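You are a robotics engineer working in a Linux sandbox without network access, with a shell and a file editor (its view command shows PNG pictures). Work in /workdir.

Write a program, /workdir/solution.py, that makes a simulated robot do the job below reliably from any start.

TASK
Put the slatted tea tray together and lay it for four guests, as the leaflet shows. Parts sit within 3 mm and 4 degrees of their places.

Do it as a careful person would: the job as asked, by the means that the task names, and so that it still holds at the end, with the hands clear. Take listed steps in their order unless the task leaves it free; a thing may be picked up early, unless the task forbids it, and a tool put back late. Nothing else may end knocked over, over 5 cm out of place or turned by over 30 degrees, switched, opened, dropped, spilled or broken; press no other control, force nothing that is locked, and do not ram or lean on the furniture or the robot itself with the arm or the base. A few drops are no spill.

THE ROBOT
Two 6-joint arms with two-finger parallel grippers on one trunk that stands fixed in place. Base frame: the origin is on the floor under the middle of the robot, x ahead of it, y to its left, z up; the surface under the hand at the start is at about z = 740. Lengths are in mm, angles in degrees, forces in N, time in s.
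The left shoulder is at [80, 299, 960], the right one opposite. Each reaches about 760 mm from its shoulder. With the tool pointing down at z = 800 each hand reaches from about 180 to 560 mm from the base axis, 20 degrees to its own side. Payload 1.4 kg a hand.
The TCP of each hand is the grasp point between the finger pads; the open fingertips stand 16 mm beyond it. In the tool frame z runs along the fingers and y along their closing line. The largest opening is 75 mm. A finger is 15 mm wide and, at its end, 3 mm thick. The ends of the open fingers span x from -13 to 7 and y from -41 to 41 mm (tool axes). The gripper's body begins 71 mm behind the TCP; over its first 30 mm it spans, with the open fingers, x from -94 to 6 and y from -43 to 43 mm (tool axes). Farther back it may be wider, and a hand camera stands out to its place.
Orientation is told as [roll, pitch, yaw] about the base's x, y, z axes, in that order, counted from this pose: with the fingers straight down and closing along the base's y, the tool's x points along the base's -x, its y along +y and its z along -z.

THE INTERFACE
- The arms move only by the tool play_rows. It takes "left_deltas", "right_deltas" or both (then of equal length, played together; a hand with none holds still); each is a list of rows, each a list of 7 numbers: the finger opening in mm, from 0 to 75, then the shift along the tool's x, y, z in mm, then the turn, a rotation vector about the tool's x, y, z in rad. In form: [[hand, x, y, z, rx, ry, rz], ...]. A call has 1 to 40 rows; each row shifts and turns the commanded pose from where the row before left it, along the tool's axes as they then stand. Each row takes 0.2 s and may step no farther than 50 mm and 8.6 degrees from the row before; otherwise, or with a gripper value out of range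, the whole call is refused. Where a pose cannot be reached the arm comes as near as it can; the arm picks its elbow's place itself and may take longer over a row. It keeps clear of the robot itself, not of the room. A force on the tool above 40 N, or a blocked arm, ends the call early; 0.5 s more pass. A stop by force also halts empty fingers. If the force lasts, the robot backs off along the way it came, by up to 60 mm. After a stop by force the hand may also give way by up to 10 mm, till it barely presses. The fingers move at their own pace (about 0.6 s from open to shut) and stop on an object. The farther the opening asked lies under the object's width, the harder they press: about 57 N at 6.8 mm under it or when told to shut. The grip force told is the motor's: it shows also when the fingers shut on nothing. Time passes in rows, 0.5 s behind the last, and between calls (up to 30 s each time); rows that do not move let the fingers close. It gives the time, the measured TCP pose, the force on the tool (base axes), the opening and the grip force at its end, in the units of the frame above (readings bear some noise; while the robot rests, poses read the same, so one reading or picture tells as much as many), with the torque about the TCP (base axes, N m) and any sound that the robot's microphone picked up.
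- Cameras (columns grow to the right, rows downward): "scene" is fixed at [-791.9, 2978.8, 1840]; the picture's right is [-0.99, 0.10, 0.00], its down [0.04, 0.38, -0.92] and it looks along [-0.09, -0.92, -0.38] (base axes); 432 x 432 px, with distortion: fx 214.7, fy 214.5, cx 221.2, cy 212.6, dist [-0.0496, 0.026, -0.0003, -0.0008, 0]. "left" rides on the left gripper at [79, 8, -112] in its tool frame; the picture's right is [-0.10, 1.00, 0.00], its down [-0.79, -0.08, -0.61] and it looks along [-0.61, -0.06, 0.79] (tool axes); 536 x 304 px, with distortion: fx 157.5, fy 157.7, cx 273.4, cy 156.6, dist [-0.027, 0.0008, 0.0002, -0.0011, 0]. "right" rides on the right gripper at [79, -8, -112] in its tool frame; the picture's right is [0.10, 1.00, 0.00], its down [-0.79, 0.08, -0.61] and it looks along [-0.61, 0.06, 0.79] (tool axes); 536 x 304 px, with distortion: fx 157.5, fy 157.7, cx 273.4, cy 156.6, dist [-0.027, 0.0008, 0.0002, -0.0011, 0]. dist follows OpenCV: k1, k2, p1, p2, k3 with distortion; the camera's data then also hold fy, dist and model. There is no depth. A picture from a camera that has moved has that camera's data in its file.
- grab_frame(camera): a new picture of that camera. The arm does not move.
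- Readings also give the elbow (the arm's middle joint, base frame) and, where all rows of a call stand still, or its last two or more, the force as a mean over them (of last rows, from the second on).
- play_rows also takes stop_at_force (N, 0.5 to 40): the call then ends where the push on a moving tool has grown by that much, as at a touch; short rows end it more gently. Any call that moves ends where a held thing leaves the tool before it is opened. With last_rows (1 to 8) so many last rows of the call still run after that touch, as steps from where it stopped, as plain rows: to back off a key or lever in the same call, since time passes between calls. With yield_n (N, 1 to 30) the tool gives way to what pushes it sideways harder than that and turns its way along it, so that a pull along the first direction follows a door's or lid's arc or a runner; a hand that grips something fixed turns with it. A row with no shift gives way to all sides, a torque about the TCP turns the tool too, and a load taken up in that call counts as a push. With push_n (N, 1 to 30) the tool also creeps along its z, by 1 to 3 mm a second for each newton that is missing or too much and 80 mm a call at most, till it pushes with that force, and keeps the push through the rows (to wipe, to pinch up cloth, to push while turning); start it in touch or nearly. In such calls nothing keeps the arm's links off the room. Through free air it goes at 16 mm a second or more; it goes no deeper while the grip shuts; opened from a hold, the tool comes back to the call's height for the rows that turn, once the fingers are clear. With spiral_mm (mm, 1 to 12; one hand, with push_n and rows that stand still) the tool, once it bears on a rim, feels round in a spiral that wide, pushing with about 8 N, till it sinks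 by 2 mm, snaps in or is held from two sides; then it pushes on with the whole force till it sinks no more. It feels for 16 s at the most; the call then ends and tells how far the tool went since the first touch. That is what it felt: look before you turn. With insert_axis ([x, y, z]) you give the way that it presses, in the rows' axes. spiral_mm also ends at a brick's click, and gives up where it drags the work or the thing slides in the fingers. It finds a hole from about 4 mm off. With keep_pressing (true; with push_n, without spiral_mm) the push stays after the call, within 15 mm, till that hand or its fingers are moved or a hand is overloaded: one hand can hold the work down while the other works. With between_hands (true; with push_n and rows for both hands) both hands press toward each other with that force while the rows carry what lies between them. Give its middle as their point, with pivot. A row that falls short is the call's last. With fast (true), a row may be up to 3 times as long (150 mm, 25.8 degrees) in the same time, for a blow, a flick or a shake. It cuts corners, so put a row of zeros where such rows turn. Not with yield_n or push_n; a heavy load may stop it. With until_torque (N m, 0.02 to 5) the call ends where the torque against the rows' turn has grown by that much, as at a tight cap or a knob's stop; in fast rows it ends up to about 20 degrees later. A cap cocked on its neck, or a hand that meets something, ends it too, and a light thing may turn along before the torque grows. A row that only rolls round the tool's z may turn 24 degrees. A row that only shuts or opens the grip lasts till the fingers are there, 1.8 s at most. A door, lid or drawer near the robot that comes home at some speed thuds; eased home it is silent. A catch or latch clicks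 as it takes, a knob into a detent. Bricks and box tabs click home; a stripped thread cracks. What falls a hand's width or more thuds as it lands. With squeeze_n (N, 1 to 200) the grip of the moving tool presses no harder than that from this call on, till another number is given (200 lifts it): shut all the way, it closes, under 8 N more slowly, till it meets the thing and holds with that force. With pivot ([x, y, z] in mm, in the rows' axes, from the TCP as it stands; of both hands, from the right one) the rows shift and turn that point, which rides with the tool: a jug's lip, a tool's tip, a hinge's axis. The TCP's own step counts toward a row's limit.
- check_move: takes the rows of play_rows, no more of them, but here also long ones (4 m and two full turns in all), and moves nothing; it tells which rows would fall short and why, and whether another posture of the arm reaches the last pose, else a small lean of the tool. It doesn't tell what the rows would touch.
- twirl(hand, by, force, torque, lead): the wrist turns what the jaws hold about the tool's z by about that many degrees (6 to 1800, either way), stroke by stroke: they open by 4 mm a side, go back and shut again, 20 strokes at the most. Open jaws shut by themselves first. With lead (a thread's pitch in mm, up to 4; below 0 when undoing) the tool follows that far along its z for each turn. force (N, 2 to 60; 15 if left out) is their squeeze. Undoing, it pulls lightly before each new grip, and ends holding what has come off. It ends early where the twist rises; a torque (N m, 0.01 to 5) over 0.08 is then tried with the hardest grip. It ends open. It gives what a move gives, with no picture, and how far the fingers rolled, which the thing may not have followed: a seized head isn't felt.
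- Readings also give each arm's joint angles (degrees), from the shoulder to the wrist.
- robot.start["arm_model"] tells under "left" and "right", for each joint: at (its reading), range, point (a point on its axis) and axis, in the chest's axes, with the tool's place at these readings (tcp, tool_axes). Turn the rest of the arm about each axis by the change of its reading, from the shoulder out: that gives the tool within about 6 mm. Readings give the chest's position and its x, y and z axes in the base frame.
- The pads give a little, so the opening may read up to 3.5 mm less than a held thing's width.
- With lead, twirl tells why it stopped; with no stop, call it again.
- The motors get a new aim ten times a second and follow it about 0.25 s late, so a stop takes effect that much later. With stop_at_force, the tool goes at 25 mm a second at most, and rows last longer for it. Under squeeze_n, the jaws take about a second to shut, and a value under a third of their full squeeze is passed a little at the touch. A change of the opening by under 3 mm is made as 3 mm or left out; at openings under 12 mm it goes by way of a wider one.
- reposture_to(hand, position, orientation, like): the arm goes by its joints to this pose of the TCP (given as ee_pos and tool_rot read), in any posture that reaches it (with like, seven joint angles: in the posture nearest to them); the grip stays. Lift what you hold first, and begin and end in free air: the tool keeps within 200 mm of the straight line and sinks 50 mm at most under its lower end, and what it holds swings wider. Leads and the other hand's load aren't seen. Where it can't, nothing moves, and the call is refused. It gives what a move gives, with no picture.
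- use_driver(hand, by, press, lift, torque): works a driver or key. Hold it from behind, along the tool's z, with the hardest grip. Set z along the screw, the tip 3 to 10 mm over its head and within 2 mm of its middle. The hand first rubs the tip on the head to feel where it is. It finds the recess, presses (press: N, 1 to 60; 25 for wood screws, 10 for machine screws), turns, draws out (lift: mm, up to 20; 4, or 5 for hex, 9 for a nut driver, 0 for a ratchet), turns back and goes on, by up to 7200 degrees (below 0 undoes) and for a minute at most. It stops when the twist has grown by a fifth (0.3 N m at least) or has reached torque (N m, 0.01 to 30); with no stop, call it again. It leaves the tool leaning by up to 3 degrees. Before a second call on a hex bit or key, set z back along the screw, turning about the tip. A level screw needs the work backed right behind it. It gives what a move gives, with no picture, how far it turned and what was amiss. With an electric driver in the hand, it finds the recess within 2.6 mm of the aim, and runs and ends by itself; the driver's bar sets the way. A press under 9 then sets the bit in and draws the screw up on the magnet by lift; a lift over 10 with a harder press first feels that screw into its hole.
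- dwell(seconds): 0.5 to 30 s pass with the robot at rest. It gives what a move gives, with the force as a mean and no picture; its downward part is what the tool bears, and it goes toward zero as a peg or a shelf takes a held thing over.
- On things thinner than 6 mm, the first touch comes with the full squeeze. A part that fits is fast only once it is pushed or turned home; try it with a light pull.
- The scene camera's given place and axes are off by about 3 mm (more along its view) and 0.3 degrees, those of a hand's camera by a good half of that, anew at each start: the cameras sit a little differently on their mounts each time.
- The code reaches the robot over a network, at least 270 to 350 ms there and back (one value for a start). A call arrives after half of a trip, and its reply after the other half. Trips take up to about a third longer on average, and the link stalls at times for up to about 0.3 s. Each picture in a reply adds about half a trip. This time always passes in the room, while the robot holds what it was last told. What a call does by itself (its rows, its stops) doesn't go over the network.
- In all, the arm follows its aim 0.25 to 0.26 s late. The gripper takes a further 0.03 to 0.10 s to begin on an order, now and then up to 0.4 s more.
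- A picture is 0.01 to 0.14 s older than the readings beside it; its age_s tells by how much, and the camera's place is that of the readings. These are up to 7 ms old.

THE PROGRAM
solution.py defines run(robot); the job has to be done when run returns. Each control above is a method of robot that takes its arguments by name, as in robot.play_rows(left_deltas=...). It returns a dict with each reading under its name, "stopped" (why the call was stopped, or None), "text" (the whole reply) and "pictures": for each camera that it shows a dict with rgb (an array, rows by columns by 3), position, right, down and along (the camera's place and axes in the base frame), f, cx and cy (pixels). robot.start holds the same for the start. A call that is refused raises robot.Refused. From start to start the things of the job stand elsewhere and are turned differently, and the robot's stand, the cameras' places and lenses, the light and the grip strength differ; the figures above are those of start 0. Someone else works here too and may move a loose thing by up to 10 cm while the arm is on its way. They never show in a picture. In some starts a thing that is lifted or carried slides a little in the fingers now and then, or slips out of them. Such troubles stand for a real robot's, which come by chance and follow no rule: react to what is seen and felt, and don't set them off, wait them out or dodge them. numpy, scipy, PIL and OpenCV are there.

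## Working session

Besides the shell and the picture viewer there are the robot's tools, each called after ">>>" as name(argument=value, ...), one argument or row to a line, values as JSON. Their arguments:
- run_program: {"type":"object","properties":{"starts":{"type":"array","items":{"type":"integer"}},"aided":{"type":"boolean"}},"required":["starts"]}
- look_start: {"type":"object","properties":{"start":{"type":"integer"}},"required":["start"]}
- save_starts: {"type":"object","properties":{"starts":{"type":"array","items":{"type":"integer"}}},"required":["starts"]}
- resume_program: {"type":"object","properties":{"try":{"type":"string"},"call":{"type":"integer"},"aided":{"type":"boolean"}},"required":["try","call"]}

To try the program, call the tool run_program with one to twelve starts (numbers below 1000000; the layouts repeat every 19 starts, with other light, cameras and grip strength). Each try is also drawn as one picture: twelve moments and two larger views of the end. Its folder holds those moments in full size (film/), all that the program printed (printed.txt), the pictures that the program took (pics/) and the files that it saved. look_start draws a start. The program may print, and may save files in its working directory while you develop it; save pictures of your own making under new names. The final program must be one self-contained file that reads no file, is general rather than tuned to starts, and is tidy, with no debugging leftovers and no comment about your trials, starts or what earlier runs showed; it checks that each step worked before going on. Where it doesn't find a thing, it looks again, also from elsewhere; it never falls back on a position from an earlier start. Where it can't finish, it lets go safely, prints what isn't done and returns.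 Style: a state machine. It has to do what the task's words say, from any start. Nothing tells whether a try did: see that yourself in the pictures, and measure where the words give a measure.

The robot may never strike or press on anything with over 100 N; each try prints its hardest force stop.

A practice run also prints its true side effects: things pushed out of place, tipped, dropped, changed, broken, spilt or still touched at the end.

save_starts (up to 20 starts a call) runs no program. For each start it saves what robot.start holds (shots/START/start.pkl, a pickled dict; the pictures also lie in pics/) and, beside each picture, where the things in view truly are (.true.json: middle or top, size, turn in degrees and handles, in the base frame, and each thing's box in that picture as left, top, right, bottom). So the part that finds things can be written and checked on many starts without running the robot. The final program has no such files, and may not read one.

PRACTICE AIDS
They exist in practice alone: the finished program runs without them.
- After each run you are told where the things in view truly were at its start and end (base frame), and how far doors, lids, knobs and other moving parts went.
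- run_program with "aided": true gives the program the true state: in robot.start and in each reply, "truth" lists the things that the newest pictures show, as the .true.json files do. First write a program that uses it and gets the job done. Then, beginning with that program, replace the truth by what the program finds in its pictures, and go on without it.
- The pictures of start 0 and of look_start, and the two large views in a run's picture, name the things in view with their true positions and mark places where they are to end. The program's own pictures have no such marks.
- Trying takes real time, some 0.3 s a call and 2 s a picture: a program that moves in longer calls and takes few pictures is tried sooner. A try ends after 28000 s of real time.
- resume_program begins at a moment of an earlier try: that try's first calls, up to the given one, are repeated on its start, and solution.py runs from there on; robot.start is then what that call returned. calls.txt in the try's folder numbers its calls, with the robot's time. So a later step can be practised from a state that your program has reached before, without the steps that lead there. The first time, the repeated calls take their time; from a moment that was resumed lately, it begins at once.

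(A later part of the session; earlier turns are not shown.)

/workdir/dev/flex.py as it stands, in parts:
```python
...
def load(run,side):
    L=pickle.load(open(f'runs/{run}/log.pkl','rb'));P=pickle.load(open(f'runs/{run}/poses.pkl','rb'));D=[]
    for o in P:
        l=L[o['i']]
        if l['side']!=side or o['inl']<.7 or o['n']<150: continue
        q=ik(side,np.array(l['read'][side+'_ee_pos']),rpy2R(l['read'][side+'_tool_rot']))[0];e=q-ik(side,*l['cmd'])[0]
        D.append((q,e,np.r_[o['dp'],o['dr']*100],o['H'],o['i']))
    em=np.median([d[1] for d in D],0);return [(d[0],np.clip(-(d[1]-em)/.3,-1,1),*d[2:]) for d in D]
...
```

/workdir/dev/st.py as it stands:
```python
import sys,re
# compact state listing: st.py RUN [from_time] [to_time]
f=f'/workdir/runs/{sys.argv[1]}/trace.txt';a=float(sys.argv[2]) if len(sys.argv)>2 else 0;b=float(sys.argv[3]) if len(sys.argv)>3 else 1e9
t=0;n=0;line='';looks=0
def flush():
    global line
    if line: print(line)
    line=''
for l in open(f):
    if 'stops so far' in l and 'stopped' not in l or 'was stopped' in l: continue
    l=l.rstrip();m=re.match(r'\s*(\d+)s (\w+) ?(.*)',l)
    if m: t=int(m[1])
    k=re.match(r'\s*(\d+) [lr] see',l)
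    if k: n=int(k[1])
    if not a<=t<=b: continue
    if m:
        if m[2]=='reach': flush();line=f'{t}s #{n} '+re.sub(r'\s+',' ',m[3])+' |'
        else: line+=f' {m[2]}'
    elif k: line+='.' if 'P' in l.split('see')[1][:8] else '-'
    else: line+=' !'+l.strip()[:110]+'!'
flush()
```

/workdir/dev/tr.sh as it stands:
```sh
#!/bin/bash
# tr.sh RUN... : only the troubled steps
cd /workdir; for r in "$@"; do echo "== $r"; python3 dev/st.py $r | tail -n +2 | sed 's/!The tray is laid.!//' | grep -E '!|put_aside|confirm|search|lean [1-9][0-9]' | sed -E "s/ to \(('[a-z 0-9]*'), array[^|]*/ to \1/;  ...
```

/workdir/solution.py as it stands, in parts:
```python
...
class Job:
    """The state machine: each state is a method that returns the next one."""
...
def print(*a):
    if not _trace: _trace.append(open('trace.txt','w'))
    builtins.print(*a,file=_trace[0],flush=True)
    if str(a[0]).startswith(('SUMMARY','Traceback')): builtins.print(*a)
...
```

>>> run_program(
  starts=[233,234,235,236,237,238,239,240,241,242,243,244],
  aided=true,
)

```text
start 233: the program ran to its end; ended at 1039 s after 694 calls; force stops 0; side effects: none; picture: runs/043_start233/film.png
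truly, at the start (base frame, mm): drip pan middle [382.0, 601.0, 752.0], turned 0.0 degrees; slat middle [260.0, 108.0, 746.0], turned 15.0 degrees; slat middle [344.0, 53.0, 746.0], turned 169.0 degrees; slat middle [408.0, 20.0, 746.0], turned -179.0 degrees; slat middle [471.0, 106.0, 746.0], turned -1.0 degrees; slat middle [525.0, 91.0, 746.0], turned 1.0 degrees; slat middle [615.0, 12.0, 746.0], turned -25.0 degrees; clay teapot middle [388.0, 793.0, 768.0], turned -15.0 degrees; clay teapot lid middle [285.0, 768.0, 754.0], turned -4.0 degrees; tea pitcher middle [486.0, -49.0, 773.0], turned 67.0 degrees; tea sieve middle [427.0, -156.0, 753.0], turned -174.0 degrees; tasting cup middle [596.0, 521.0, 756.0], turned 88.0 degrees; tasting cup middle [535.0, 404.0, 756.0], turned -154.0 degrees; tasting cup middle [537.0, 309.0, 756.0], turned -78.0 degrees; tasting cup middle [600.0, 232.0, 756.0], turned -113.0 degrees; tea tray frame middle [370.0, 350.0, 764.0], turned -90.0 degrees
truly, at the end (base frame, mm): drip pan middle [370.0, 351.0, 760.0], turned 90.0 degrees; slat middle [371.0, 411.0, 782.0], turned 90.0 degrees; slat middle [370.0, 450.0, 782.0], turned -90.0 degrees; slat middle [371.0, 330.0, 782.0], turned -90.0 degrees; slat middle [370.0, 370.0, 782.0], turned 90.0 degrees; slat middle [370.0, 290.0, 782.0], turned 90.0 degrees; slat middle [371.0, 251.0, 782.0], turned -90.0 degrees; clay teapot middle [405.0, 410.0, 816.0], turned -89.0 degrees; clay teapot lid middle [405.0, 411.0, 851.0], turned 146.0 degrees; tea pitcher middle [406.0, 290.0, 821.0], turned 92.0 degrees; tea sieve middle [406.0, 289.0, 853.0], turned -171.0 degrees; tasting cup middle [323.0, 255.0, 804.0], turned 138.0 degrees; tasting cup middle [322.0, 443.0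, 804.0], turned 178.0 degrees; tasting cup middle [322.0, 381.0, 804.0], turned -48.0 degrees; tasting cup middle [323.0, 320.0, 804.0], turned -112.0 degrees; tea tray frame middle [370.0, 350.0, 764.0], turned -90.0 degrees
SUMMARY troubles 0 states 146 [] undone []

start 234: the program ran to its end; ended at 1052 s after 689 calls; force stops 0; side effects: none; picture: runs/043_start234/film.png
truly, at the start (base frame, mm): drip pan middle [395.0, 590.0, 752.0], turned 0.0 degrees; slat middle [277.0, 79.0, 746.0], turned -3.0 degrees; slat middle [341.0, 114.0, 746.0], turned 1.0 degrees; slat middle [401.0, 67.0, 746.0], turned -6.0 degrees; slat middle [476.0, 74.0, 746.0], turned 1.0 degrees; slat middle [525.0, 91.0, 746.0], turned 1.0 degrees; slat middle [646.0, 15.0, 746.0], turned -72.0 degrees; clay teapot middle [434.0, 774.0, 768.0], turned -100.0 degrees; clay teapot lid middle [254.0, 714.0, 754.0], turned -74.0 degrees; tea pitcher middle [471.0, -95.0, 773.0], turned -11.0 degrees; tea sieve middle [315.0, -127.0, 753.0], turned 99.0 degrees; tasting cup middle [573.0, 544.0, 756.0], turned 125.0 degrees; tasting cup middle [600.0, 293.0, 756.0], turned 84.0 degrees; tasting cup middle [521.0, 334.0, 756.0], turned 154.0 degrees; tasting cup middle [594.0, 206.0, 756.0], turned 125.0 degrees; tea tray frame middle [370.0, 350.0, 764.0], turned -90.0 degrees
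truly, at the end (base frame, mm): drip pan middle [369.0, 351.0, 760.0], turned 90.0 degrees; slat middle [370.0, 449.0, 782.0], turned 90.0 degrees; slat middle [371.0, 410.0, 782.0], turned 90.0 degrees; slat middle [370.0, 330.0, 782.0], turned 90.0 degrees; slat middle [369.0, 370.0, 782.0], turned 90.0 degrees; slat middle [371.0, 290.0, 782.0], turned 90.0 degrees; slat middle [370.0, 250.0, 782.0], turned -90.0 degrees; clay teapot middle [405.0, 408.0, 816.0], turned -90.0 degrees; clay teapot lid middle [405.0, 411.0, 851.0], turned -141.0 degrees; tea pitcher middle [405.0, 290.0, 821.0], turned 89.0 degrees; tea sieve middle [406.0, 290.0, 853.0], turned -109.0 degrees; tasting cup middle [324.0, 259.0, 804.0], turned -171.0 degrees; tasting cup middle [324.0, 319.0, 804.0], turned 45.0 degrees; tasting cup middle [322.0, 442.0, 804.0], turned -145.0 degrees; tasting cup middle [322.0, 382.0, 804.0], turned -13.0 degrees; tea tray frame middle [370.0, 350.0, 764.0], turned -90.0 degrees
SUMMARY troubles 0 states 150 [('cup 1', 2)] undone []

start 235: the program ran to its end; ended at 992 s after 667 calls; force stops 0; side effects: none; picture: runs/043_start235/film.png
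truly, at the start (base frame, mm): drip pan middle [377.0, 614.0, 752.0], turned -16.0 degrees; slat middle [285.0, 77.0, 746.0], turned 1.0 degrees; slat middle [357.0, 78.0, 746.0], turned 0.0 degrees; slat middle [409.0, 61.0, 746.0], turned 4.0 degrees; slat middle [472.0, 103.0, 746.0], turned 3.0 degrees; slat middle [531.0, 122.0, 746.0], turned -1.0 degrees; slat middle [659.0, 32.0, 746.0], turned 67.0 degrees; clay teapot middle [458.0, 823.0, 768.0], turned 138.0 degrees; clay teapot lid middle [295.0, 817.0, 754.0], turned -4.0 degrees; tea pitcher middle [476.0, -135.0, 773.0], turned 58.0 degrees; tea sieve middle [323.0, -75.0, 753.0], turned 21.0 degrees; tasting cup middle [497.0, 470.0, 756.0], turned -91.0 degrees; tasting cup middle [562.0, 380.0, 756.0], turned 155.0 degrees; tasting cup middle [564.0, 551.0, 756.0], turned 150.0 degrees; tasting cup middle [566.0, 293.0, 756.0], turned 148.0 degrees; tea tray frame middle [370.0, 350.0, 764.0], turned -90.0 degrees
truly, at the end (base frame, mm): drip pan middle [369.0, 350.0, 760.0], turned 90.0 degrees; slat middle [370.0, 450.0, 782.0], turned 90.0 degrees; slat middle [370.0, 371.0, 782.0], turned 90.0 degrees; slat middle [370.0, 330.0, 782.0], turned 90.0 degrees; slat middle [370.0, 411.0, 782.0], turned 90.0 degrees; slat middle [370.0, 291.0, 782.0], turned 90.0 degrees; slat middle [370.0, 251.0, 782.0], turned 90.0 degrees; clay teapot middle [405.0, 409.0, 816.0], turned -89.0 degrees; clay teapot lid middle [406.0, 411.0, 851.0], turned -6.0 degrees; tea pitcher middle [405.0, 291.0, 821.0], turned 91.0 degrees; tea sieve middle [404.0, 292.0, 853.0], turned -39.0 degrees; tasting cup middle [324.0, 319.0, 804.0], turned 8.0 degrees; tasting cup middle [323.0, 443.0, 804.0], turned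 -56.0 degrees; tasting cup middle [323.0, 257.0, 804.0], turned -160.0 degrees; tasting cup middle [323.0, 383.0, 804.0], turned -1.0 degrees; tea tray frame middle [370.0, 350.0, 764.0], turned -90.0 degrees
SUMMARY troubles 0 states 171 [] undone []

start 236: the program ran to its end; ended at 1040 s after 692 calls; force stops 0; side effects: none; picture: runs/043_start236/film.png
truly, at the start (base frame, mm): drip pan middle [329.0, 597.0, 752.0], turned 1.0 degrees; slat middle [231.0, 119.0, 746.0], turned 0.0 degrees; slat middle [283.0, 89.0, 746.0], turned 5.0 degrees; slat middle [364.0, 77.0, 746.0], turned 0.0 degrees; slat middle [427.0, 107.0, 746.0], turned -1.0 degrees; slat middle [475.0, 91.0, 746.0], turned 1.0 degrees; slat middle [547.0, 105.0, 746.0], turned 6.0 degrees; clay teapot middle [332.0, 766.0, 768.0], turned -119.0 degrees; clay teapot lid middle [237.0, 779.0, 754.0], turned -17.0 degrees; tea pitcher middle [670.0, 72.0, 773.0], turned -50.0 degrees; tea sieve middle [406.0, -79.0, 753.0], turned 113.0 degrees; tasting cup middle [545.0, 522.0, 756.0], turned 87.0 degrees; tasting cup middle [484.0, 413.0, 756.0], turned 126.0 degrees; tasting cup middle [529.0, 314.0, 756.0], turned 58.0 degrees; tasting cup middle [480.0, 236.0, 756.0], turned -92.0 degrees; tea tray frame middle [320.0, 350.0, 764.0], turned -90.0 degrees
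truly, at the end (base frame, mm): drip pan middle [320.0, 350.0, 760.0], turned 90.0 degrees; slat middle [320.0, 370.0, 782.0], turned 90.0 degrees; slat middle [320.0, 410.0, 782.0], turned 90.0 degrees; slat middle [321.0, 450.0, 782.0], turned 90.0 degrees; slat middle [321.0, 330.0, 782.0], turned 90.0 degrees; slat middle [320.0, 290.0, 782.0], turned 90.0 degrees; slat middle [321.0, 250.0, 782.0], turned 90.0 degrees; clay teapot middle [354.0, 410.0, 816.0], turned -90.0 degrees; clay teapot lid middle [354.0, 411.0, 851.0], turned 97.0 degrees; tea pitcher middle [355.0, 290.0, 821.0], turned 90.0 degrees; tea sieve middle [354.0, 290.0, 853.0], turned -96.0 degrees; tasting cup middle [274.0, 256.0, 804.0], turned 103.0 degrees; tasting cup middle [272.0, 442.0, 804.0], turned 93.0 degrees; tasting cup middle [273.0, 319.0, 804.0], turned 76.0 degrees; tasting cup middle [272.0, 382.0, 804.0], turned -26.0 degrees; tea tray frame middle [320.0, 350.0, 764.0], turned -90.0 degrees
SUMMARY troubles 1 states 153 [] undone []

start 237: the program ran to its end; ended at 1170 s after 775 calls; force stops 0; side effects: none; picture: runs/043_start237/film.png
truly, at the start (base frame, mm): drip pan middle [416.0, 614.0, 752.0], turned -5.0 degrees; slat middle [332.0, 116.0, 746.0], turned -9.0 degrees; slat middle [394.0, 86.0, 746.0], turned 1.0 degrees; slat middle [449.0, 118.0, 746.0], turned -4.0 degrees; slat middle [512.0, 88.0, 746.0], turned 5.0 degrees; slat middle [571.0, 105.0, 746.0], turned -2.0 degrees; slat middle [654.0, 59.0, 746.0], turned -10.0 degrees; clay teapot middle [535.0, 779.0, 768.0], turned 47.0 degrees; clay teapot lid middle [369.0, 786.0, 754.0], turned 151.0 degrees; tea pitcher middle [382.0, -199.0, 773.0], turned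 -89.0 degrees; tea sieve middle [354.0, -56.0, 753.0], turned 117.0 degrees; tasting cup middle [618.0, 531.0, 756.0], turned 151.0 degrees; tasting cup middle [556.0, 438.0, 756.0], turned -106.0 degrees; tasting cup middle [665.0, 318.0, 756.0], turned -96.0 degrees; tasting cup middle [590.0, 350.0, 756.0], turned -89.0 degrees; tea tray frame middle [420.0, 350.0, 764.0], turned -90.0 degrees
truly, at the end (base frame, mm): drip pan middle [419.0, 351.0, 760.0], turned 90.0 degrees; slat middle [420.0, 449.0, 782.0], turned 90.0 degrees; slat middle [421.0, 370.0, 782.0], turned 90.0 degrees; slat middle [420.0, 409.0, 782.0], turned 90.0 degrees; slat middle [420.0, 330.0, 782.0], turned 90.0 degrees; slat middle [419.0, 290.0, 782.0], turned -90.0 degrees; slat middle [421.0, 250.0, 782.0], turned 90.0 degrees; clay teapot middle [455.0, 409.0, 816.0], turned -90.0 degrees; clay teapot lid middle [455.0, 409.0, 851.0], turned 146.0 degrees; tea pitcher middle [456.0, 289.0, 821.0], turned 90.0 degrees; tea sieve middle [457.0, 290.0, 853.0], turned 18.0 degrees; tasting cup middle [373.0, 257.0, 804.0], turned 161.0 degrees; tasting cup middle [372.0, 382.0, 804.0], turned -157.0 degrees; tasting cup middle [374.0, 320.0, 804.0], turned -157.0 degrees; tasting cup middle [374.0, 442.0, 804.0], turned 82.0 degrees; tea tray frame middle [420.0, 350.0, 764.0], turned -90.0 degrees
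SUMMARY troubles 0 states 182 [('cup 4', 2)] undone []

start 238: the program did not end by itself; ended at 0 s after 0 calls; force stops 0; side effects: none; picture: runs/043_start238/film.png
truly, at the start (base frame, mm): drip pan middle [309.0, 593.0, 752.0], turned 0.0 degrees; slat middle [209.0, 95.0, 746.0], turned 1.0 degrees; slat middle [301.0, 73.0, 746.0], turned -5.0 degrees; slat middle [365.0, 78.0, 746.0], turned -178.0 degrees; slat middle [415.0, 99.0, 746.0], turned 0.0 degrees; slat middle [485.0, 68.0, 746.0], turned -3.0 degrees; slat middle [635.0, 34.0, 746.0], turned 47.0 degrees; clay teapot middle [459.0, 770.0, 768.0], turned 161.0 degrees; clay teapot lid middle [258.0, 765.0, 754.0], turned 132.0 degrees; tea pitcher middle [271.0, -118.0, 773.0], turned 70.0 degrees; tea sieve middle [396.0, -80.0, 753.0], turned -72.0 degrees; tasting cup middle [539.0, 538.0, 756.0], turned -109.0 degrees; tasting cup middle [529.0, 421.0, 756.0], turned -55.0 degrees; tasting cup middle [451.0, 331.0, 756.0], turned -94.0 degrees; tasting cup middle [528.0, 318.0, 756.0], turned 116.0 degrees; tea tray frame middle [320.0, 350.0, 764.0], turned -90.0 degrees
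truly, at the end (base frame, mm): drip pan middle [309.0, 593.0, 752.0], turned 0.0 degrees; slat middle [209.0, 95.0, 746.0], turned 1.0 degrees; slat middle [301.0, 73.0, 746.0], turned -5.0 degrees; slat middle [365.0, 78.0, 746.0], turned -178.0 degrees; slat middle [415.0, 99.0, 746.0], turned 0.0 degrees; slat middle [485.0, 68.0, 746.0], turned -3.0 degrees; slat middle [635.0, 34.0, 746.0], turned 47.0 degrees; clay teapot middle [459.0, 770.0, 768.0], turned 161.0 degrees; clay teapot lid middle [258.0, 765.0, 754.0], turned 132.0 degrees; tea pitcher middle [271.0, -118.0, 773.0], turned 70.0 degrees; tea sieve middle [396.0, -80.0, 753.0], turned -72.0 degrees; tasting cup middle [539.0, 538.0, 756.0], turned -109.0 degrees; tasting cup middle [529.0, 421.0, 756.0], turned -55.0 degrees; tasting cup middle [451.0, 331.0, 756.0], turned -94.0 degrees; tasting cup middle [528.0, 318.0, 756.0], turned 116.0 degrees; tea tray frame middle [320.0, 350.0, 764.0], turned -90.0 degrees

start 239: the program ran to its end; ended at 986 s after 670 calls; force stops 0; side effects: none; picture: runs/043_start239/film.png
truly, at the start (base frame, mm): drip pan middle [361.0, -9.0, 752.0], turned 1.0 degrees; slat middle [233.0, -534.0, 746.0], turned -1.0 degrees; slat middle [299.0, -519.0, 746.0], turned 2.0 degrees; slat middle [359.0, -507.0, 746.0], turned -5.0 degrees; slat middle [414.0, -531.0, 746.0], turned -1.0 degrees; slat middle [470.0, -535.0, 746.0], turned 5.0 degrees; slat middle [544.0, -501.0, 746.0], turned -4.0 degrees; clay teapot middle [456.0, 217.0, 768.0], turned -73.0 degrees; clay teapot lid middle [298.0, 162.0, 754.0], turned -74.0 degrees; tea pitcher middle [401.0, -684.0, 773.0], turned 139.0 degrees; tea sieve middle [302.0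, -736.0, 753.0], turned -25.0 degrees; tasting cup middle [529.0, -97.0, 756.0], turned 149.0 degrees; tasting cup middle [518.0, -207.0, 756.0], turned -88.0 degrees; tasting cup middle [473.0, -281.0, 756.0], turned 136.0 degrees; tasting cup middle [517.0, -362.0, 756.0], turned -6.0 degrees; tea tray frame middle [320.0, -250.0, 764.0], turned -90.0 degrees
truly, at the end (base frame, mm): drip pan middle [322.0, -249.0, 760.0], turned 90.0 degrees; slat middle [319.0, -150.0, 782.0], turned 90.0 degrees; slat middle [321.0, -190.0, 782.0], turned 90.0 degrees; slat middle [321.0, -229.0, 782.0], turned 90.0 degrees; slat middle [320.0, -309.0, 782.0], turned 90.0 degrees; slat middle [320.0, -270.0, 782.0], turned 90.0 degrees; slat middle [319.0, -349.0, 782.0], turned 90.0 degrees; clay teapot middle [355.0, -190.0, 816.0], turned -90.0 degrees; clay teapot lid middle [356.0, -190.0, 851.0], turned -18.0 degrees; tea pitcher middle [354.0, -310.0, 821.0], turned 90.0 degrees; tea sieve middle [354.0, -311.0, 853.0], turned 116.0 degrees; tasting cup middle [273.0, -343.0, 804.0], turned -81.0 degrees; tasting cup middle [272.0, -157.0, 804.0], turned -98.0 degrees; tasting cup middle [274.0, -281.0, 804.0], turned 15.0 degrees; tea tray frame middle [320.0, -250.0, 764.0], turned -90.0 degrees
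SUMMARY troubles 0 states 140 [('cup 2', 2)] undone []

start 240: the program ran to its end; ended at 1153 s after 750 calls; force stops 0; side effects: none; picture: runs/043_start240/film.png
truly, at the start (base frame, mm): drip pan middle [322.0, 605.0, 752.0], turned -3.0 degrees; slat middle [223.0, 81.0, 746.0], turned -2.0 degrees; slat middle [289.0, 61.0, 746.0], turned -5.0 degrees; slat middle [359.0, 77.0, 746.0], turned -6.0 degrees; slat middle [416.0, 115.0, 746.0], turned -2.0 degrees; slat middle [475.0, 91.0, 746.0], turned 1.0 degrees; slat middle [621.0, 97.0, 746.0], turned -77.0 degrees; clay teapot middle [407.0, 774.0, 768.0], turned 155.0 degrees; clay teapot lid middle [300.0, 735.0, 754.0], turned -104.0 degrees; tea pitcher middle [342.0, -135.0, 773.0], turned 150.0 degrees; tea sieve middle [599.0, -5.0, 753.0], turned 88.0 degrees; tasting cup middle [551.0, 534.0, 756.0], turned 33.0 degrees; tasting cup middle [464.0, 448.0, 756.0], turned -72.0 degrees; tasting cup middle [475.0, 298.0, 756.0], turned 150.0 degrees; tasting cup middle [555.0, 272.0, 756.0], turned -16.0 degrees; tea tray frame middle [320.0, 350.0, 764.0], turned -90.0 degrees
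truly, at the end (base frame, mm): drip pan middle [318.0, 350.0, 760.0], turned 90.0 degrees; slat middle [321.0, 290.0, 782.0], turned 90.0 degrees; slat middle [319.0, 449.0, 782.0], turned 90.0 degrees; slat middle [319.0, 410.0, 782.0], turned 90.0 degrees; slat middle [321.0, 370.0, 782.0], turned 90.0 degrees; slat middle [319.0, 329.0, 782.0], turned 90.0 degrees; slat middle [320.0, 250.0, 782.0], turned 90.0 degrees; clay teapot middle [356.0, 409.0, 816.0], turned -90.0 degrees; clay teapot lid middle [355.0, 410.0, 851.0], turned 72.0 degrees; tea pitcher middle [355.0, 289.0, 821.0], turned 91.0 degrees; tea sieve middle [355.0, 289.0, 853.0], turned 105.0 degrees; tasting cup middle [272.0, 255.0, 804.0], turned 161.0 degrees; tasting cup middle [273.0, 380.0, 804.0], turned 25.0 degrees; tasting cup middle [272.0, 442.0, 804.0], turned 117.0 degrees; tasting cup middle [273.0, 319.0, 804.0], turned -159.0 degrees; tea tray frame middle [320.0, 349.0, 764.0], turned -90.0 degrees
SUMMARY troubles 0 states 155 [('cup 1', 2)] undone []

start 241: the program ran to its end; ended at 962 s after 638 calls; force stops 0; side effects: none; picture: runs/043_start241/film.png
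truly, at the start (base frame, mm): drip pan middle [328.0, 12.0, 752.0], turned -3.0 degrees; slat middle [220.0, -518.0, 746.0], turned -6.0 degrees; slat middle [288.0, -524.0, 746.0], turned -4.0 degrees; slat middle [348.0, -491.0, 746.0], turned -2.0 degrees; slat middle [409.0, -482.0, 746.0], turned 9.0 degrees; slat middle [492.0, -503.0, 746.0], turned -10.0 degrees; slat middle [602.0, -597.0, 746.0], turned 5.0 degrees; clay teapot middle [505.0, 196.0, 768.0], turned -100.0 degrees; clay teapot lid middle [242.0, 150.0, 754.0], turned 149.0 degrees; tea pitcher middle [392.0, -652.0, 773.0], turned -101.0 degrees; tea sieve middle [343.0, -745.0, 753.0], turned -56.0 degrees; tasting cup middle [491.0, -167.0, 756.0], turned -80.0 degrees; tasting cup middle [540.0, -31.0, 756.0], turned -86.0 degrees; tasting cup middle [505.0, -373.0, 756.0], turned -15.0 degrees; tasting cup middle [483.0, -260.0, 756.0], turned 31.0 degrees; tea tray frame middle [320.0, -250.0, 764.0], turned -90.0 degrees
truly, at the end (base frame, mm): drip pan middle [319.0, -249.0, 760.0], turned 90.0 degrees; slat middle [319.0, -150.0, 782.0], turned 90.0 degrees; slat middle [320.0, -190.0, 782.0], turned 90.0 degrees; slat middle [320.0, -230.0, 782.0], turned 90.0 degrees; slat middle [320.0, -270.0, 782.0], turned 90.0 degrees; slat middle [320.0, -310.0, 782.0], turned -90.0 degrees; slat middle [319.0, -349.0, 782.0], turned 90.0 degrees; clay teapot middle [356.0, -191.0, 816.0], turned -90.0 degrees; clay teapot lid middle [355.0, -189.0, 851.0], turned 90.0 degrees; tea pitcher middle [355.0, -311.0, 821.0], turned 90.0 degrees; tea sieve middle [355.0, -312.0, 853.0], turned -168.0 degrees; tasting cup middle [274.0, -157.0, 804.0], turned -129.0 degrees; tasting cup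 middle [274.0, -342.0, 804.0], turned -35.0 degrees; tasting cup middle [273.0, -220.0, 804.0], turned 15.0 degrees; tasting cup middle [273.0, -281.0, 804.0], turned 82.0 degrees; tea tray frame middle [320.0, -250.0, 764.0], turned -90.0 degrees
SUMMARY troubles 1 states 136 [] undone []

start 242: the program ran to its end; ended at 1129 s after 755 calls; force stops 0; side effects: none; picture: runs/043_start242/film.png
truly, at the start (base frame, mm): drip pan middle [387.0, 640.0, 752.0], turned 6.0 degrees; slat middle [262.0, 65.0, 746.0], turned -1.0 degrees; slat middle [347.0, 84.0, 746.0], turned 7.0 degrees; slat middle [407.0, 71.0, 746.0], turned 2.0 degrees; slat middle [457.0, 74.0, 746.0], turned 1.0 degrees; slat middle [590.0, 176.0, 746.0], turned 4.0 degrees; slat middle [672.0, 21.0, 746.0], turned 65.0 degrees; clay teapot middle [318.0, 802.0, 768.0], turned -173.0 degrees; clay teapot lid middle [579.0, 779.0, 754.0], turned 101.0 degrees; tea pitcher middle [509.0, -69.0, 773.0], turned -110.0 degrees; tea sieve middle [355.0, -92.0, 753.0], turned -160.0 degrees; tasting cup middle [532.0, 453.0, 756.0], turned -165.0 degrees; tasting cup middle [570.0, 564.0, 756.0], turned -4.0 degrees; tasting cup middle [524.0, 339.0, 756.0], turned 107.0 degrees; tasting cup middle [510.0, 200.0, 756.0], turned 7.0 degrees; tea tray frame middle [370.0, 350.0, 764.0], turned -90.0 degrees
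truly, at the end (base frame, mm): drip pan middle [368.0, 351.0, 760.0], turned 90.0 degrees; slat middle [369.0, 450.0, 782.0], turned 90.0 degrees; slat middle [370.0, 410.0, 782.0], turned 90.0 degrees; slat middle [371.0, 370.0, 782.0], turned 90.0 degrees; slat middle [369.0, 330.0, 782.0], turned 90.0 degrees; slat middle [370.0, 291.0, 782.0], turned -90.0 degrees; slat middle [371.0, 251.0, 782.0], turned 90.0 degrees; clay teapot middle [405.0, 408.0, 816.0], turned -91.0 degrees; clay teapot lid middle [405.0, 410.0, 851.0], turned -77.0 degrees; tea pitcher middle [406.0, 290.0, 821.0], turned 90.0 degrees; tea sieve middle [406.0, 289.0, 853.0], turned 11.0 degrees; tasting cup middle [323.0, 380.0, 804.0], turned 30.0 degrees; tasting cup middle [323.0, 257.0, 804.0], turned 51.0 degrees; tasting cup middle [323.0, 318.0, 804.0], turned 159.0 degrees; tasting cup middle [323.0, 445.0, 804.0], turned 38.0 degrees; tea tray frame middle [370.0, 350.0, 764.0], turned -90.0 degrees
SUMMARY troubles 1 states 160 [] undone []

start 243: the program ran to its end; ended at 1073 s after 712 calls; force stops 0; side effects: none; picture: runs/043_start243/film.png
truly, at the start (base frame, mm): drip pan middle [373.0, 626.0, 752.0], turned -3.0 degrees; slat middle [286.0, 114.0, 746.0], turned 8.0 degrees; slat middle [352.0, 89.0, 746.0], turned 0.0 degrees; slat middle [412.0, 102.0, 746.0], turned -3.0 degrees; slat middle [470.0, 107.0, 746.0], turned 5.0 degrees; slat middle [526.0, 82.0, 746.0], turned 3.0 degrees; slat middle [662.0, 7.0, 746.0], turned -128.0 degrees; clay teapot middle [376.0, 779.0, 768.0], turned -42.0 degrees; clay teapot lid middle [633.0, 619.0, 754.0], turned 2.0 degrees; tea pitcher middle [503.0, -83.0, 773.0], turned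 50.0 degrees; tea sieve middle [305.0, -74.0, 753.0], turned -69.0 degrees; tasting cup middle [578.0, 542.0, 756.0], turned -98.0 degrees; tasting cup middle [502.0, 392.0, 756.0], turned -90.0 degrees; tasting cup middle [587.0, 470.0, 756.0], turned 4.0 degrees; tasting cup middle [578.0, 384.0, 756.0], turned 115.0 degrees; tea tray frame middle [370.0, 350.0, 764.0], turned -90.0 degrees
truly, at the end (base frame, mm): drip pan middle [369.0, 350.0, 760.0], turned 90.0 degrees; slat middle [369.0, 449.0, 782.0], turned 90.0 degrees; slat middle [371.0, 410.0, 782.0], turned 90.0 degrees; slat middle [371.0, 370.0, 782.0], turned 90.0 degrees; slat middle [370.0, 330.0, 782.0], turned 90.0 degrees; slat middle [370.0, 290.0, 782.0], turned 90.0 degrees; slat middle [369.0, 250.0, 782.0], turned -90.0 degrees; clay teapot middle [405.0, 409.0, 816.0], turned -90.0 degrees; clay teapot lid middle [404.0, 410.0, 851.0], turned -71.0 degrees; tea pitcher middle [405.0, 290.0, 821.0], turned 90.0 degrees; tea sieve middle [404.0, 290.0, 853.0], turned -98.0 degrees; tasting cup middle [323.0, 256.0, 804.0], turned -47.0 degrees; tasting cup middle [322.0, 442.0, 804.0], turned -58.0 degrees; tasting cup middle [322.0, 319.0, 804.0], turned -105.0 degrees; tasting cup middle [322.0, 381.0, 804.0], turned -34.0 degrees; tea tray frame middle [370.0, 350.0, 764.0], turned -90.0 degrees
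SUMMARY troubles 0 states 155 [('pitcher', 2), ('cup 3', 2)] undone []

start 244: the program ran to its end; ended at 1059 s after 705 calls; force stops 0; side effects: none; picture: runs/043_start244/film.png
truly, at the start (base frame, mm): drip pan middle [337.0, 627.0, 752.0], turned -7.0 degrees; slat middle [228.0, 112.0, 746.0], turned -3.0 degrees; slat middle [294.0, 61.0, 746.0], turned 2.0 degrees; slat middle [355.0, 107.0, 746.0], turned 3.0 degrees; slat middle [410.0, 99.0, 746.0], turned -4.0 degrees; slat middle [471.0, 72.0, 746.0], turned -1.0 degrees; slat middle [532.0, 169.0, 746.0], turned 177.0 degrees; clay teapot middle [359.0, 851.0, 768.0], turned -50.0 degrees; clay teapot lid middle [188.0, 767.0, 754.0], turned -11.0 degrees; tea pitcher middle [310.0, -147.0, 773.0], turned 0.0 degrees; tea sieve middle [405.0, -98.0, 753.0], turned 130.0 degrees; tasting cup middle [475.0, 479.0, 756.0], turned -73.0 degrees; tasting cup middle [545.0, 401.0, 756.0], turned -13.0 degrees; tasting cup middle [526.0, 314.0, 756.0], turned 112.0 degrees; tasting cup middle [629.0, 109.0, 756.0], turned 33.0 degrees; tea tray frame middle [320.0, 350.0, 764.0], turned -90.0 degrees
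truly, at the end (base frame, mm): drip pan middle [319.0, 349.0, 760.0], turned 90.0 degrees; slat middle [319.0, 250.0, 782.0], turned 90.0 degrees; slat middle [321.0, 449.0, 782.0], turned 90.0 degrees; slat middle [320.0, 410.0, 782.0], turned 90.0 degrees; slat middle [320.0, 370.0, 782.0], turned 90.0 degrees; slat middle [319.0, 330.0, 782.0], turned 90.0 degrees; slat middle [320.0, 289.0, 782.0], turned -90.0 degrees; clay teapot middle [354.0, 410.0, 816.0], turned -90.0 degrees; clay teapot lid middle [354.0, 410.0, 851.0], turned -153.0 degrees; tea pitcher middle [355.0, 289.0, 821.0], turned 90.0 degrees; tea sieve middle [355.0, 289.0, 853.0], turned 49.0 degrees; tasting cup middle [273.0, 380.0, 804.0], turned 35.0 degrees; tasting cup middle [272.0, 319.0, 804.0], turned -5.0 degrees; tasting cup middle [273.0, 443.0, 804.0], turned 111.0 degrees; tasting cup middle [273.0, 258.0, 804.0], turned -107.0 degrees; tea tray frame middle [320.0, 350.0, 764.0], turned -90.0 degrees
SUMMARY troubles 0 states 152 [] undone []
```

```bash
cd /workdir; ls -la runs/043_start238 runs/043_start238/pics; cat runs/043_start238/printed.txt runs/043_start238/calls.txt | head -20; cat runs/043_start238/trace.txt | head; free -m; nproc; uptime; cd dev; python3 fin.py 043; cd ..; dev/tr.sh 043_start236 043_start241 043_start242; grep -A12 "reach cup 2" runs/043_start239/trace.txt | cut -c1-190 | tail -30
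```

```text
runs/043_start238:
total 852
drwxr-xr-x   4 agent agent   4096 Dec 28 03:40 .
drwxr-xr-x 210 agent agent  12288 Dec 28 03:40 ..
drwxr-xr-x   2 agent agent   4096 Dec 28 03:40 film
-rw-r--r--   1 agent agent 718500 Jan  1  1970 film.png
drwxr-xr-x   2 agent agent   4096 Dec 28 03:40 pics
-rw-r--r--   1 agent agent      0 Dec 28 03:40 printed.txt
-rw-r--r--   1 agent agent 126192 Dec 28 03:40 solution.py

runs/043_start238/pics:
total 692
drwxr-xr-x 2 agent agent   4096 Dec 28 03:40 .
drwxr-xr-x 4 agent agent   4096 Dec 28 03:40 ..
-rw-r--r-- 1 agent agent    274 Jan  1  1970 000_left.json
-rw-r--r-- 1 agent agent 208233 Jan  1  1970 000_left.png
-rw-r--r-- 1 agent agent    273 Jan  1  1970 000_right.json
-rw-r--r-- 1 agent agent 227881 Jan  1  1970 000_right.png
-rw-r--r-- 1 agent agent    276 Jan  1  1970 000_scene.json
-rw-r--r-- 1 agent agent 248740 Jan  1  1970 000_scene.png
               total        used        free      shared  buff/cache   available
Mem:            3984         446        3032          13         799        3537
Swap:              0           0           0
2
 03:50:50 up 10:44,  0 users,  load average: 0.41, 1.33, 1.34
043_start233 rip pan 1.0 slat 1.4 teapot 1.0/1 lid 1.0 pitcher 1.0/2 sieve 1.4 cup 2.0
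043_start234 rip pan 1.4 slat 1.0 teapot 1.0 lid 1.0 pitcher 0.0/1 sieve 1.0 cup 2.2
043_start235 rip pan 1.0 slat 1.0 teapot 0.0/1 lid 1.4 pitcher 1.0/1 sieve 2.2 cup 2.0
043_start236 rip pan 0.0 slat 1.0 teapot 1.4 lid 1.4 pitcher 0.0 sieve 1.0 cup 1.4
043_start237 rip pan 1.4 slat 1.0 teapot 0.0 lid 1.0 pitcher 1.4 sieve 2.0 cup 1.4
043_start239 rip pan 2.2 slat 1.4 teapot 1.0 lid 1.0 pitcher 1.0 sieve 1.4 cup 1.0
043_start240 rip pan 2.2 slat 1.4 teapot 1.4 lid 1.0 pitcher 0.0/1 sieve 0.0 cup 1.4
043_start241 rip pan 1.4 slat 1.4 teapot 1.0 lid 1.0 pitcher 1.0 sieve 2.0 cup 1.4
043_start242 rip pan 2.2 slat 1.4 teapot 1.0/1 lid 0.0 pitcher 1.0 sieve 1.4 cup 2.0
043_start243 rip pan 1.0 slat 1.4 teapot 0.0 lid 1.0 pitcher 0.0 sieve 1.0 cup 1.4
043_start244 rip pan 1.4 slat 1.4 teapot 1.4 lid 1.0 pitcher 1.0 sieve 1.0 cup 1.0
== 043_start236
553s #381 teapot left fam 0 at [370 756 740] lean 0 tilt 20 to 'teapot'|- search-----
573s #393 teapot left fam 0 at [299 694 740. ] lean 0 tilt 0 to 'teapot'|. grasp..... carry. !the held thing left the tool! recover search-----
631s #426 teapot left fam 8 at [357 604 771] lean 94 tilt 41 to None |. grasp.. carry. put_aside carry.. set_aside.... check..
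996s #666 cup 4 left fam 0 at [570 500 739] lean 0 tilt 20 to 'cup 4'|. grasp.. carry.. set_down.. check.. inspect.. finish  
== 043_start241
295s #192 slat 5 right fam 0 at [ 506 -499. 740. ] lean 1 tilt 1 to 'slat 5'|. grasp. !grasp: the slat is not where it was! recover.
904s #600 cup 4 right fam 0 at [548 -25 740. ] lean 0 tilt 30 to 'cup 4'|. grasp..... carry.. set_down... check.. inspect.. finish  
== 043_start242
45s #21 drip pan left fam 0 at [374 644 740. ] lean 0 tilt 0 to 'drip pan'|. grasp... carry. !the held thing left the tool! recover search-----
1064s #714 cup 4 left fam 0 at [558 573 739] lean 0 tilt 30 to 'cup 4'|. grasp... carry.. set_down....... check.. inspect.. finish  
   798s reach cup 2 right fam 0 at [ 466.2 -279.1  739.7] lean 0 tilt 0 to ('cup 2', array([ 266. , -217.2]))
    551 r see 15F P1.00   grasp [-4.5 -0.1 61.7  0.3  0.4  0.3] M[ 466.2 -279.1  755.7] L0 T[473.0, -281.0, 756.0] 136.0 0
   802s grasp 
    553 r see 11F P1.00   grasp [-3.2  1.3 19.2  0.3  0.1 -0.3] M[ 466.2 -279.1  755.7] L0 T[473.0, -281.0, 756.0] 136.0 0
    556 r see 12F P1.00   grasp [ 0.7  0.7 18.8 -0.3 -0.  -0. ] M[ 466.2 -279.2  755.7] L0 T[473.0, -281.0, 756.0] 136.0 0
    558 r see 11F P1.00   grasp [-0.1  0.2 -0.1 -0.1 -0.4  0.3] M[ 466.2 -279.1  755.7] L0 T[473.0, -281.0, 756.0] 136.0 0
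   816s carry width 47.0
    561 r see 11F P1.00   inhand [ 0.4  0.1  3.3  0.2  0.7 -0.3]
    563 r see 11F P0.89   est [ 1.  -1.2 26. ] yaw 0.0 lean 1.1 TRUE [ 1. -1. 27.] yaw -0.0 tilt 1 inhand [ 0.4  0.1  3.2  0.4  0.9 -0.2]
   821s set_down 
    565 r see 10F P1.00   est [-0.2 -1.1  4.8] yaw -0.0 lean 0.3 TRUE [ 0. -1.  6.] yaw -0.0 tilt 1 inhand [ 0.4  0.1  3.1  0.3  0.9 -0.2]
    568 r see 11F P1.00   est [-0.7 -1.   7.6] yaw 0.0 lean 0.2 TRUE [ 0. -1.  9.] yaw -0.0 tilt 1 inhand [ 0.5  0.1  3.   0.3  1.  -0.2]
    571 r see 11F P0.95   est [0.3 0.9 6.8] yaw -0.0 lean 0.1 TRUE [1. 1. 8.] yaw -0.0 tilt 1 inhand [ 0.4  0.1  3.   0.3  0.9 -0.2]
--
   855s reach cup 2 right fam 0 at [ 267.4 -218.1  788.7] lean 0 tilt 0 to ('cup 2', array([ 266.1, -217. ]))
    591 r see 12F P1.00   est [ 1.1  1.3 -0. ] yaw 0.0 lean 0.0 TRUE [1. 1. 0.] yaw -0.0 tilt 0 grasp [-0.5 -1.  58.7  0.5 -0.3 -0.8] M[ 267.5 -218.1  804.7] L0 T[274.0, -220.0, 804.0] -164.
   861s grasp 
    593 r see 12F P1.00   est [ 1.1  1.3 -0. ] yaw -0.0 lean 0.0 TRUE [1. 1. 0.] yaw -0.0 tilt 0 grasp [ 0.7 -0.7 18.4  0.4 -0.1  0.4] M[ 267.5 -218.1  804.7] L0 T[274.0, -220.0, 804.0] -164
    595 r see 12F P1.00   est [ 1.1  1.3 -0.1] yaw 0.0 lean 0.0 TRUE [1. 1. 0.] yaw -0.0 tilt 0 grasp [-0.  -1.1 -1.1 -0.2  0.3  0.1] M[ 267.5 -218.1  804.7] L0 T[274.0, -220.0, 804.0] -164.
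   872s carry width 47.2
    598 r see 11F P0.82   est [ 1.1  0.  36. ] yaw 0.0 lean 0.5 TRUE [ 1.  0. 36.] yaw -0.0 tilt 0 inhand [ 0.6  0.5  2.8 -0.1  0.1  0. ]
    600 r see 12F P0.86   est [ 0.6 -0.4 23.5] yaw -0.0 lean 1.0 TRUE [ 1.  0. 24.] yaw -0.0 tilt 0 inhand [0.8 0.2 2.4 0.2 0.9 0. ]
   874s set_down 
    602 r see 11F P0.93   est [ 0.5 -1.8  8.1] yaw -0.0 lean 0.4 TRUE [ 1. -2.  9.] yaw -0.0 tilt 1 inhand [0.7 0.2 2.1 0.2 0.6 0. ]
    605 r see 12F P1.00   est [0.  0.6 6.7] yaw 0.0 lean 0.1 TRUE [0. 1. 8.] yaw -0.0 tilt 1 inhand [0.7 0.2 2.1 0.2 0.4 0. ]
    607 r see 11F P0.96   est [ 0.4  0.1 -0.8] yaw -0.0 lean 0.5 TRUE [1. 0. 0.] yaw -0.0 tilt 1 inhand [0.7 0.2 2.1 0.3 0.4 0. ]
   886s check width 56.2cat: runs/043_start238/calls.txt: No such file or directory
cat: runs/043_start238/trace.txt: No such file or directory
```

```bash
cd /workdir; for d in runs/*; do [ -f $d/calls.txt ] || echo "no calls: $d"; done; ls -la --time-style=full-iso runs/ | grep 043_; ls -la --time-style=full-iso runs/043_start237 runs/043_start238; /usr/bin/time -v python3 -c "
import time;t=time.time()
import importlib.util as u;s=u.spec_from_file_location('s','solution.py');m=u.module_from_spec(s);s.loader.exec_module(m);print('import',time.time()-t)" 2>&1 | grep -E 'import|Maximum res|Elapsed|User' ; sed -n 1,30p src/a_geometry.py; dmesg 2>/dev/null | tail -5; grep "tasting cup" -c runs/043_start239/trace.txt; tail -6 runs/043_start239/trace.txt | cut -c1-200
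```

```text
no calls: runs/002_start4
no calls: runs/043_start238
drwxr-xr-x   4 agent agent  4096 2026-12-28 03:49:42.793614654 +0000 043_start233
drwxr-xr-x   4 agent agent  4096 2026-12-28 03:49:57.813615373 +0000 043_start234
drwxr-xr-x   4 agent agent  4096 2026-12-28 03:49:12.925613227 +0000 043_start235
drwxr-xr-x   4 agent agent  4096 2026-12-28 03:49:56.669615318 +0000 043_start236
drwxr-xr-x   4 agent agent  4096 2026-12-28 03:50:36.225617209 +0000 043_start237
drwxr-xr-x   4 agent agent  4096 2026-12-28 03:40:44.709588931 +0000 043_start238
drwxr-xr-x   4 agent agent  4096 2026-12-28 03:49:08.149612998 +0000 043_start239
drwxr-xr-x   4 agent agent  4096 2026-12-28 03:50:19.101616390 +0000 043_start240
drwxr-xr-x   4 agent agent  4096 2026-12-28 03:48:53.563352087 +0000 043_start241
drwxr-xr-x   4 agent agent  4096 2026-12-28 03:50:18.417616358 +0000 043_start242
drwxr-xr-x   4 agent agent  4096 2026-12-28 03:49:38.637614456 +0000 043_start243
drwxr-xr-x   4 agent agent  4096 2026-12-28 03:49:36.693614363 +0000 043_start244
runs/043_start237:
total 5396
drwxr-xr-x   4 agent agent    4096 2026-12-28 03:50:36.225617209 +0000 .
drwxr-xr-x 210 agent agent   12288 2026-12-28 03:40:22.829587885 +0000 ..
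-rw-r--r--   1 agent agent   17323 1970-01-01 00:00:00.000000000 +0000 calls.txt
drwxr-xr-x   2 agent agent    4096 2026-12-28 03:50:36.153617205 +0000 film
-rw-r--r--   1 agent agent  971079 1970-01-01 00:00:00.000000000 +0000 film.png
-rw-r--r--   1 agent agent 4307159 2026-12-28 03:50:13.233616110 +0000 log.pkl
drwxr-xr-x   2 agent agent   20480 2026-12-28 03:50:12.164493232 +0000 pics
-rw-r--r--   1 agent agent      55 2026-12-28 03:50:13.233616110 +0000 printed.txt
-rw-r--r--   1 agent agent  126192 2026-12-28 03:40:22.311464653 +0000 solution.py
-rw-r--r--   1 agent agent   42806 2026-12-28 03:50:13.233616110 +0000 trace.txt

runs/043_start238:
total 852
drwxr-xr-x   4 agent agent   4096 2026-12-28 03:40:44.709588931 +0000 .
drwxr-xr-x 210 agent agent  12288 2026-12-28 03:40:22.829587885 +0000 ..
drwxr-xr-x   2 agent agent   4096 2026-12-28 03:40:44.686534155 +0000 film
-rw-r--r--   1 agent agent 718500 1970-01-01 00:00:00.000000000 +0000 film.png
drwxr-xr-x   2 agent agent   4096 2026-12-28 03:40:23.406338305 +0000 pics
-rw-r--r--   1 agent agent      0 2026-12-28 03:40:23.181587902 +0000 printed.txt
-rw-r--r--   1 agent agent 126192 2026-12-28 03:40:22.838405459 +0000 solution.py
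"""Put the slatted tea tray together and lay it for four guests.

The hand cameras keep a model of the table up to date by fitting the parts' outlines to each picture; the same fit
calibrates the arms. A planner picks arm and grasp for each part, and a state machine works through the leaflet.
Lengths are in mm, angles in degrees, poses are 4 x 4 matrices in the base frame.
"""
from itertools import permutations, product
from typing import NamedTuple

import cv2
import numpy as np
from scipy.spatial.transform import Rotation

TABLE = 740.0
UP = np.array([0.0, 0.0, 1.0])


# ---------------------------------------------------------------------------------------------------------- geometry

def turn(axis, degrees):
    """Rotation matrices about a coordinate axis."""
    angle = np.radians(degrees)
    j, k = (axis + 1) % 3, (axis + 2) % 3
    R = np.zeros(np.shape(angle) + (3, 3))
    R[..., axis, axis] = 1
    R[..., j, j] = R[..., k, k] = np.cos(angle)
    R[..., k, j] = np.sin(angle)
    R[..., j, k] = -np.sin(angle)
    return R

0
   974s inspect 
    667 r see 15F P0.94   est [ 0.2 -0.2  0. ] yaw -0.0 lean 0.0 TRUE [0. 0. 0.] yaw -0.0 tilt 0
    669 r see 15F P1.00   est [ 0.2 -0.3 -0. ] yaw 0.0 lean 0.0 TRUE [0. 0. 0.] yaw -0.0 tilt 0
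   982s finish 
The tray is laid.
SUMMARY troubles 0 states 140 [('cup 2', 2)] undone []
```

>>> run_program(
  starts=[238],
  aided=true,
)

```text
start 238: the program ran to its end; ended at 946 s after 647 calls; force stops 0; side effects: none; picture: runs/044_start238/film.png
truly, at the start (base frame, mm): drip pan middle [309.0, 593.0, 752.0], turned 0.0 degrees; slat middle [209.0, 95.0, 746.0], turned 1.0 degrees; slat middle [301.0, 73.0, 746.0], turned -5.0 degrees; slat middle [365.0, 78.0, 746.0], turned -178.0 degrees; slat middle [415.0, 99.0, 746.0], turned 0.0 degrees; slat middle [485.0, 68.0, 746.0], turned -3.0 degrees; slat middle [635.0, 34.0, 746.0], turned 47.0 degrees; clay teapot middle [459.0, 770.0, 768.0], turned 161.0 degrees; clay teapot lid middle [258.0, 765.0, 754.0], turned 132.0 degrees; tea pitcher middle [271.0, -118.0, 773.0], turned 70.0 degrees; tea sieve middle [396.0, -80.0, 753.0], turned -72.0 degrees; tasting cup middle [539.0, 538.0, 756.0], turned -109.0 degrees; tasting cup middle [529.0, 421.0, 756.0], turned -55.0 degrees; tasting cup middle [451.0, 331.0, 756.0], turned -94.0 degrees; tasting cup middle [528.0, 318.0, 756.0], turned 116.0 degrees; tea tray frame middle [320.0, 350.0, 764.0], turned -90.0 degrees
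truly, at the end (base frame, mm): drip pan middle [320.0, 350.0, 760.0], turned 90.0 degrees; slat middle [321.0, 251.0, 782.0], turned 90.0 degrees; slat middle [319.0, 450.0, 782.0], turned 90.0 degrees; slat middle [320.0, 371.0, 782.0], turned -90.0 degrees; slat middle [321.0, 331.0, 782.0], turned 90.0 degrees; slat middle [321.0, 411.0, 782.0], turned 90.0 degrees; slat middle [320.0, 291.0, 782.0], turned 90.0 degrees; clay teapot middle [354.0, 409.0, 816.0], turned -90.0 degrees; clay teapot lid middle [354.0, 410.0, 851.0], turned -177.0 degrees; tea pitcher middle [355.0, 289.0, 821.0], turned 92.0 degrees; tea sieve middle [354.0, 289.0, 853.0], turned 71.0 degrees; tasting cup middle [274.0, 258.0, 804.0], turned 22.0 degrees; tasting cup middle [272.0, 319.0, 804.0], turned -35.0 degrees; tasting cup middle [273.0, 381.0, 804.0], turned 28.0 degrees; tasting cup middle [272.0, 444.0, 804.0], turned 116.0 degrees; tea tray frame middle [320.0, 351.0, 764.0], turned -90.0 degrees
SUMMARY troubles 0 states 149 [] undone []
```

```bash
cd /workdir; python3 - <<'E'
import time,resource
t=time.time()
import cv2,numpy,scipy.spatial.transform
print('libs',time.time()-t,resource.getrusage(0).ru_maxrss//1024,'MB');t=time.time()
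import importlib.util as u,cProfile,pstats
s=u.spec_from_file_location('s','solution.py');m=u.module_from_spec(s);p=cProfile.Profile();p.runcall(s.loader.exec_module,m);print('import',time.time()-t,resource.getrusage(0).ru_maxrss//1024,'MB')
pstats.Stats(p).sort_stats('cumtime').print_stats(8)
import pickle
class R:
    start=pickle.load(open('shots/10/start.pkl','rb'));Refused=Exception
t=time.time();j=m.Job(R());print('job',time.time()-t,resource.getrusage(0).ru_maxrss//1024,'MB')
E
ls -la runs/002_start4; cat runs/002_start4/printed.txt | head -5; ls -la --time-style=full-iso runs/044_start238/pics | head -8;  ls -la --time-style=full-iso runs/043_start237/pics | head -12; ls -la --time-style=full-iso runs/044_start238
```

```text
libs 0.23859763145446777 77 MB
import 4.359274387359619 1075 MB
         1214304 function calls (1214294 primitive calls) in 4.356 seconds

   Ordered by: cumulative time
   List reduced from 258 to 8 due to restriction <8>

   ncalls  tottime  percall  cumtime  percall filename:lineno(function)
        1    0.000    0.000    4.356    4.356 <frozen importlib._bootstrap_external>:1017(exec_module)
        2    0.000    0.000    4.356    2.178 <frozen importlib._bootstrap>:480(_call_with_frames_removed)
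        1    0.000    0.000    4.322    4.322 {built-in method builtins.exec}
        1    0.001    0.001    4.322    4.322 /workdir/solution.py:1(<module>)
     1233    0.791    0.001    2.667    0.002 /workdir/solution.py:296(distance)
       10    0.010    0.001    2.610    0.261 /workdir/solution.py:1524(__init__)
    22904    0.547    0.000    1.739    0.000 /workdir/solution.py:84(length)
    45877    1.562    0.000    1.562    0.000 {method 'reduce' of 'numpy.ufunc' objects}


job 0.002310514450073242 1075 MB
total 20
drwxr-xr-x   3 agent agent  4096 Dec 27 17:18 .
drwxr-xr-x 211 agent agent 12288 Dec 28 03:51 ..
drwxr-xr-x   2 agent agent  4096 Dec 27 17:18 pics
total 54444
drwxr-xr-x 2 agent agent  20480 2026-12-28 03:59:58.585079935 +0000 .
drwxr-xr-x 4 agent agent   4096 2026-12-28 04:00:18.057645024 +0000 ..
-rw-r--r-- 1 agent agent    274 1970-01-01 00:00:00.000000000 +0000 000_left.json
-rw-r--r-- 1 agent agent 208233 1970-01-01 00:00:00.000000000 +0000 000_left.png
-rw-r--r-- 1 agent agent    273 1970-01-01 00:00:00.000000000 +0000 000_right.json
-rw-r--r-- 1 agent agent 227881 1970-01-01 00:00:00.000000000 +0000 000_right.png
-rw-r--r-- 1 agent agent    276 1970-01-01 00:00:00.000000000 +0000 000_scene.json
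total 76288
drwxr-xr-x 2 agent agent  20480 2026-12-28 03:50:12.164493232 +0000 .
drwxr-xr-x 4 agent agent   4096 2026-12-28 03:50:36.225617209 +0000 ..
-rw-r--r-- 1 agent agent    274 1970-01-01 00:00:00.000000000 +0000 000_left.json
-rw-r--r-- 1 agent agent 245125 1970-01-01 00:00:00.000000000 +0000 000_left.png
-rw-r--r-- 1 agent agent    273 1970-01-01 00:00:00.000000000 +0000 000_right.json
-rw-r--r-- 1 agent agent 216913 1970-01-01 00:00:00.000000000 +0000 000_right.png
-rw-r--r-- 1 agent agent    277 1970-01-01 00:00:00.000000000 +0000 000_scene.json
-rw-r--r-- 1 agent agent 265982 1970-01-01 00:00:00.000000000 +0000 000_scene.png
-rw-r--r-- 1 agent agent    274 1970-01-01 00:00:00.000000000 +0000 006_left.json
-rw-r--r-- 1 agent agent 257459 1970-01-01 00:00:00.000000000 +0000 006_left.png
-rw-r--r-- 1 agent agent    274 1970-01-01 00:00:00.000000000 +0000 009_left.json
total 4608
drwxr-xr-x   4 agent agent    4096 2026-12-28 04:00:18.057645024 +0000 .
drwxr-xr-x 211 agent agent   12288 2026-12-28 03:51:39.645620241 +0000 ..
-rw-r--r--   1 agent agent   14331 1970-01-01 00:00:00.000000000 +0000 calls.txt
drwxr-xr-x   2 agent agent    4096 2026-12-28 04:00:18.005645022 +0000 film
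-rw-r--r--   1 agent agent  887315 1970-01-01 00:00:00.000000000 +0000 film.png
-rw-r--r--   1 agent agent 3592357 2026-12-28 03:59:59.533644139 +0000 log.pkl
drwxr-xr-x   2 agent agent   20480 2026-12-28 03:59:58.585079935 +0000 pics
-rw-r--r--   1 agent agent      43 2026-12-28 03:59:59.533644139 +0000 printed.txt
-rw-r--r--   1 agent agent  126192 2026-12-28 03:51:39.652928549 +0000 solution.py
-rw-r--r--   1 agent agent   35192 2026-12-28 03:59:59.533644139 +0000 trace.txtcat: runs/002_start4/printed.txt: No such file or directory
```

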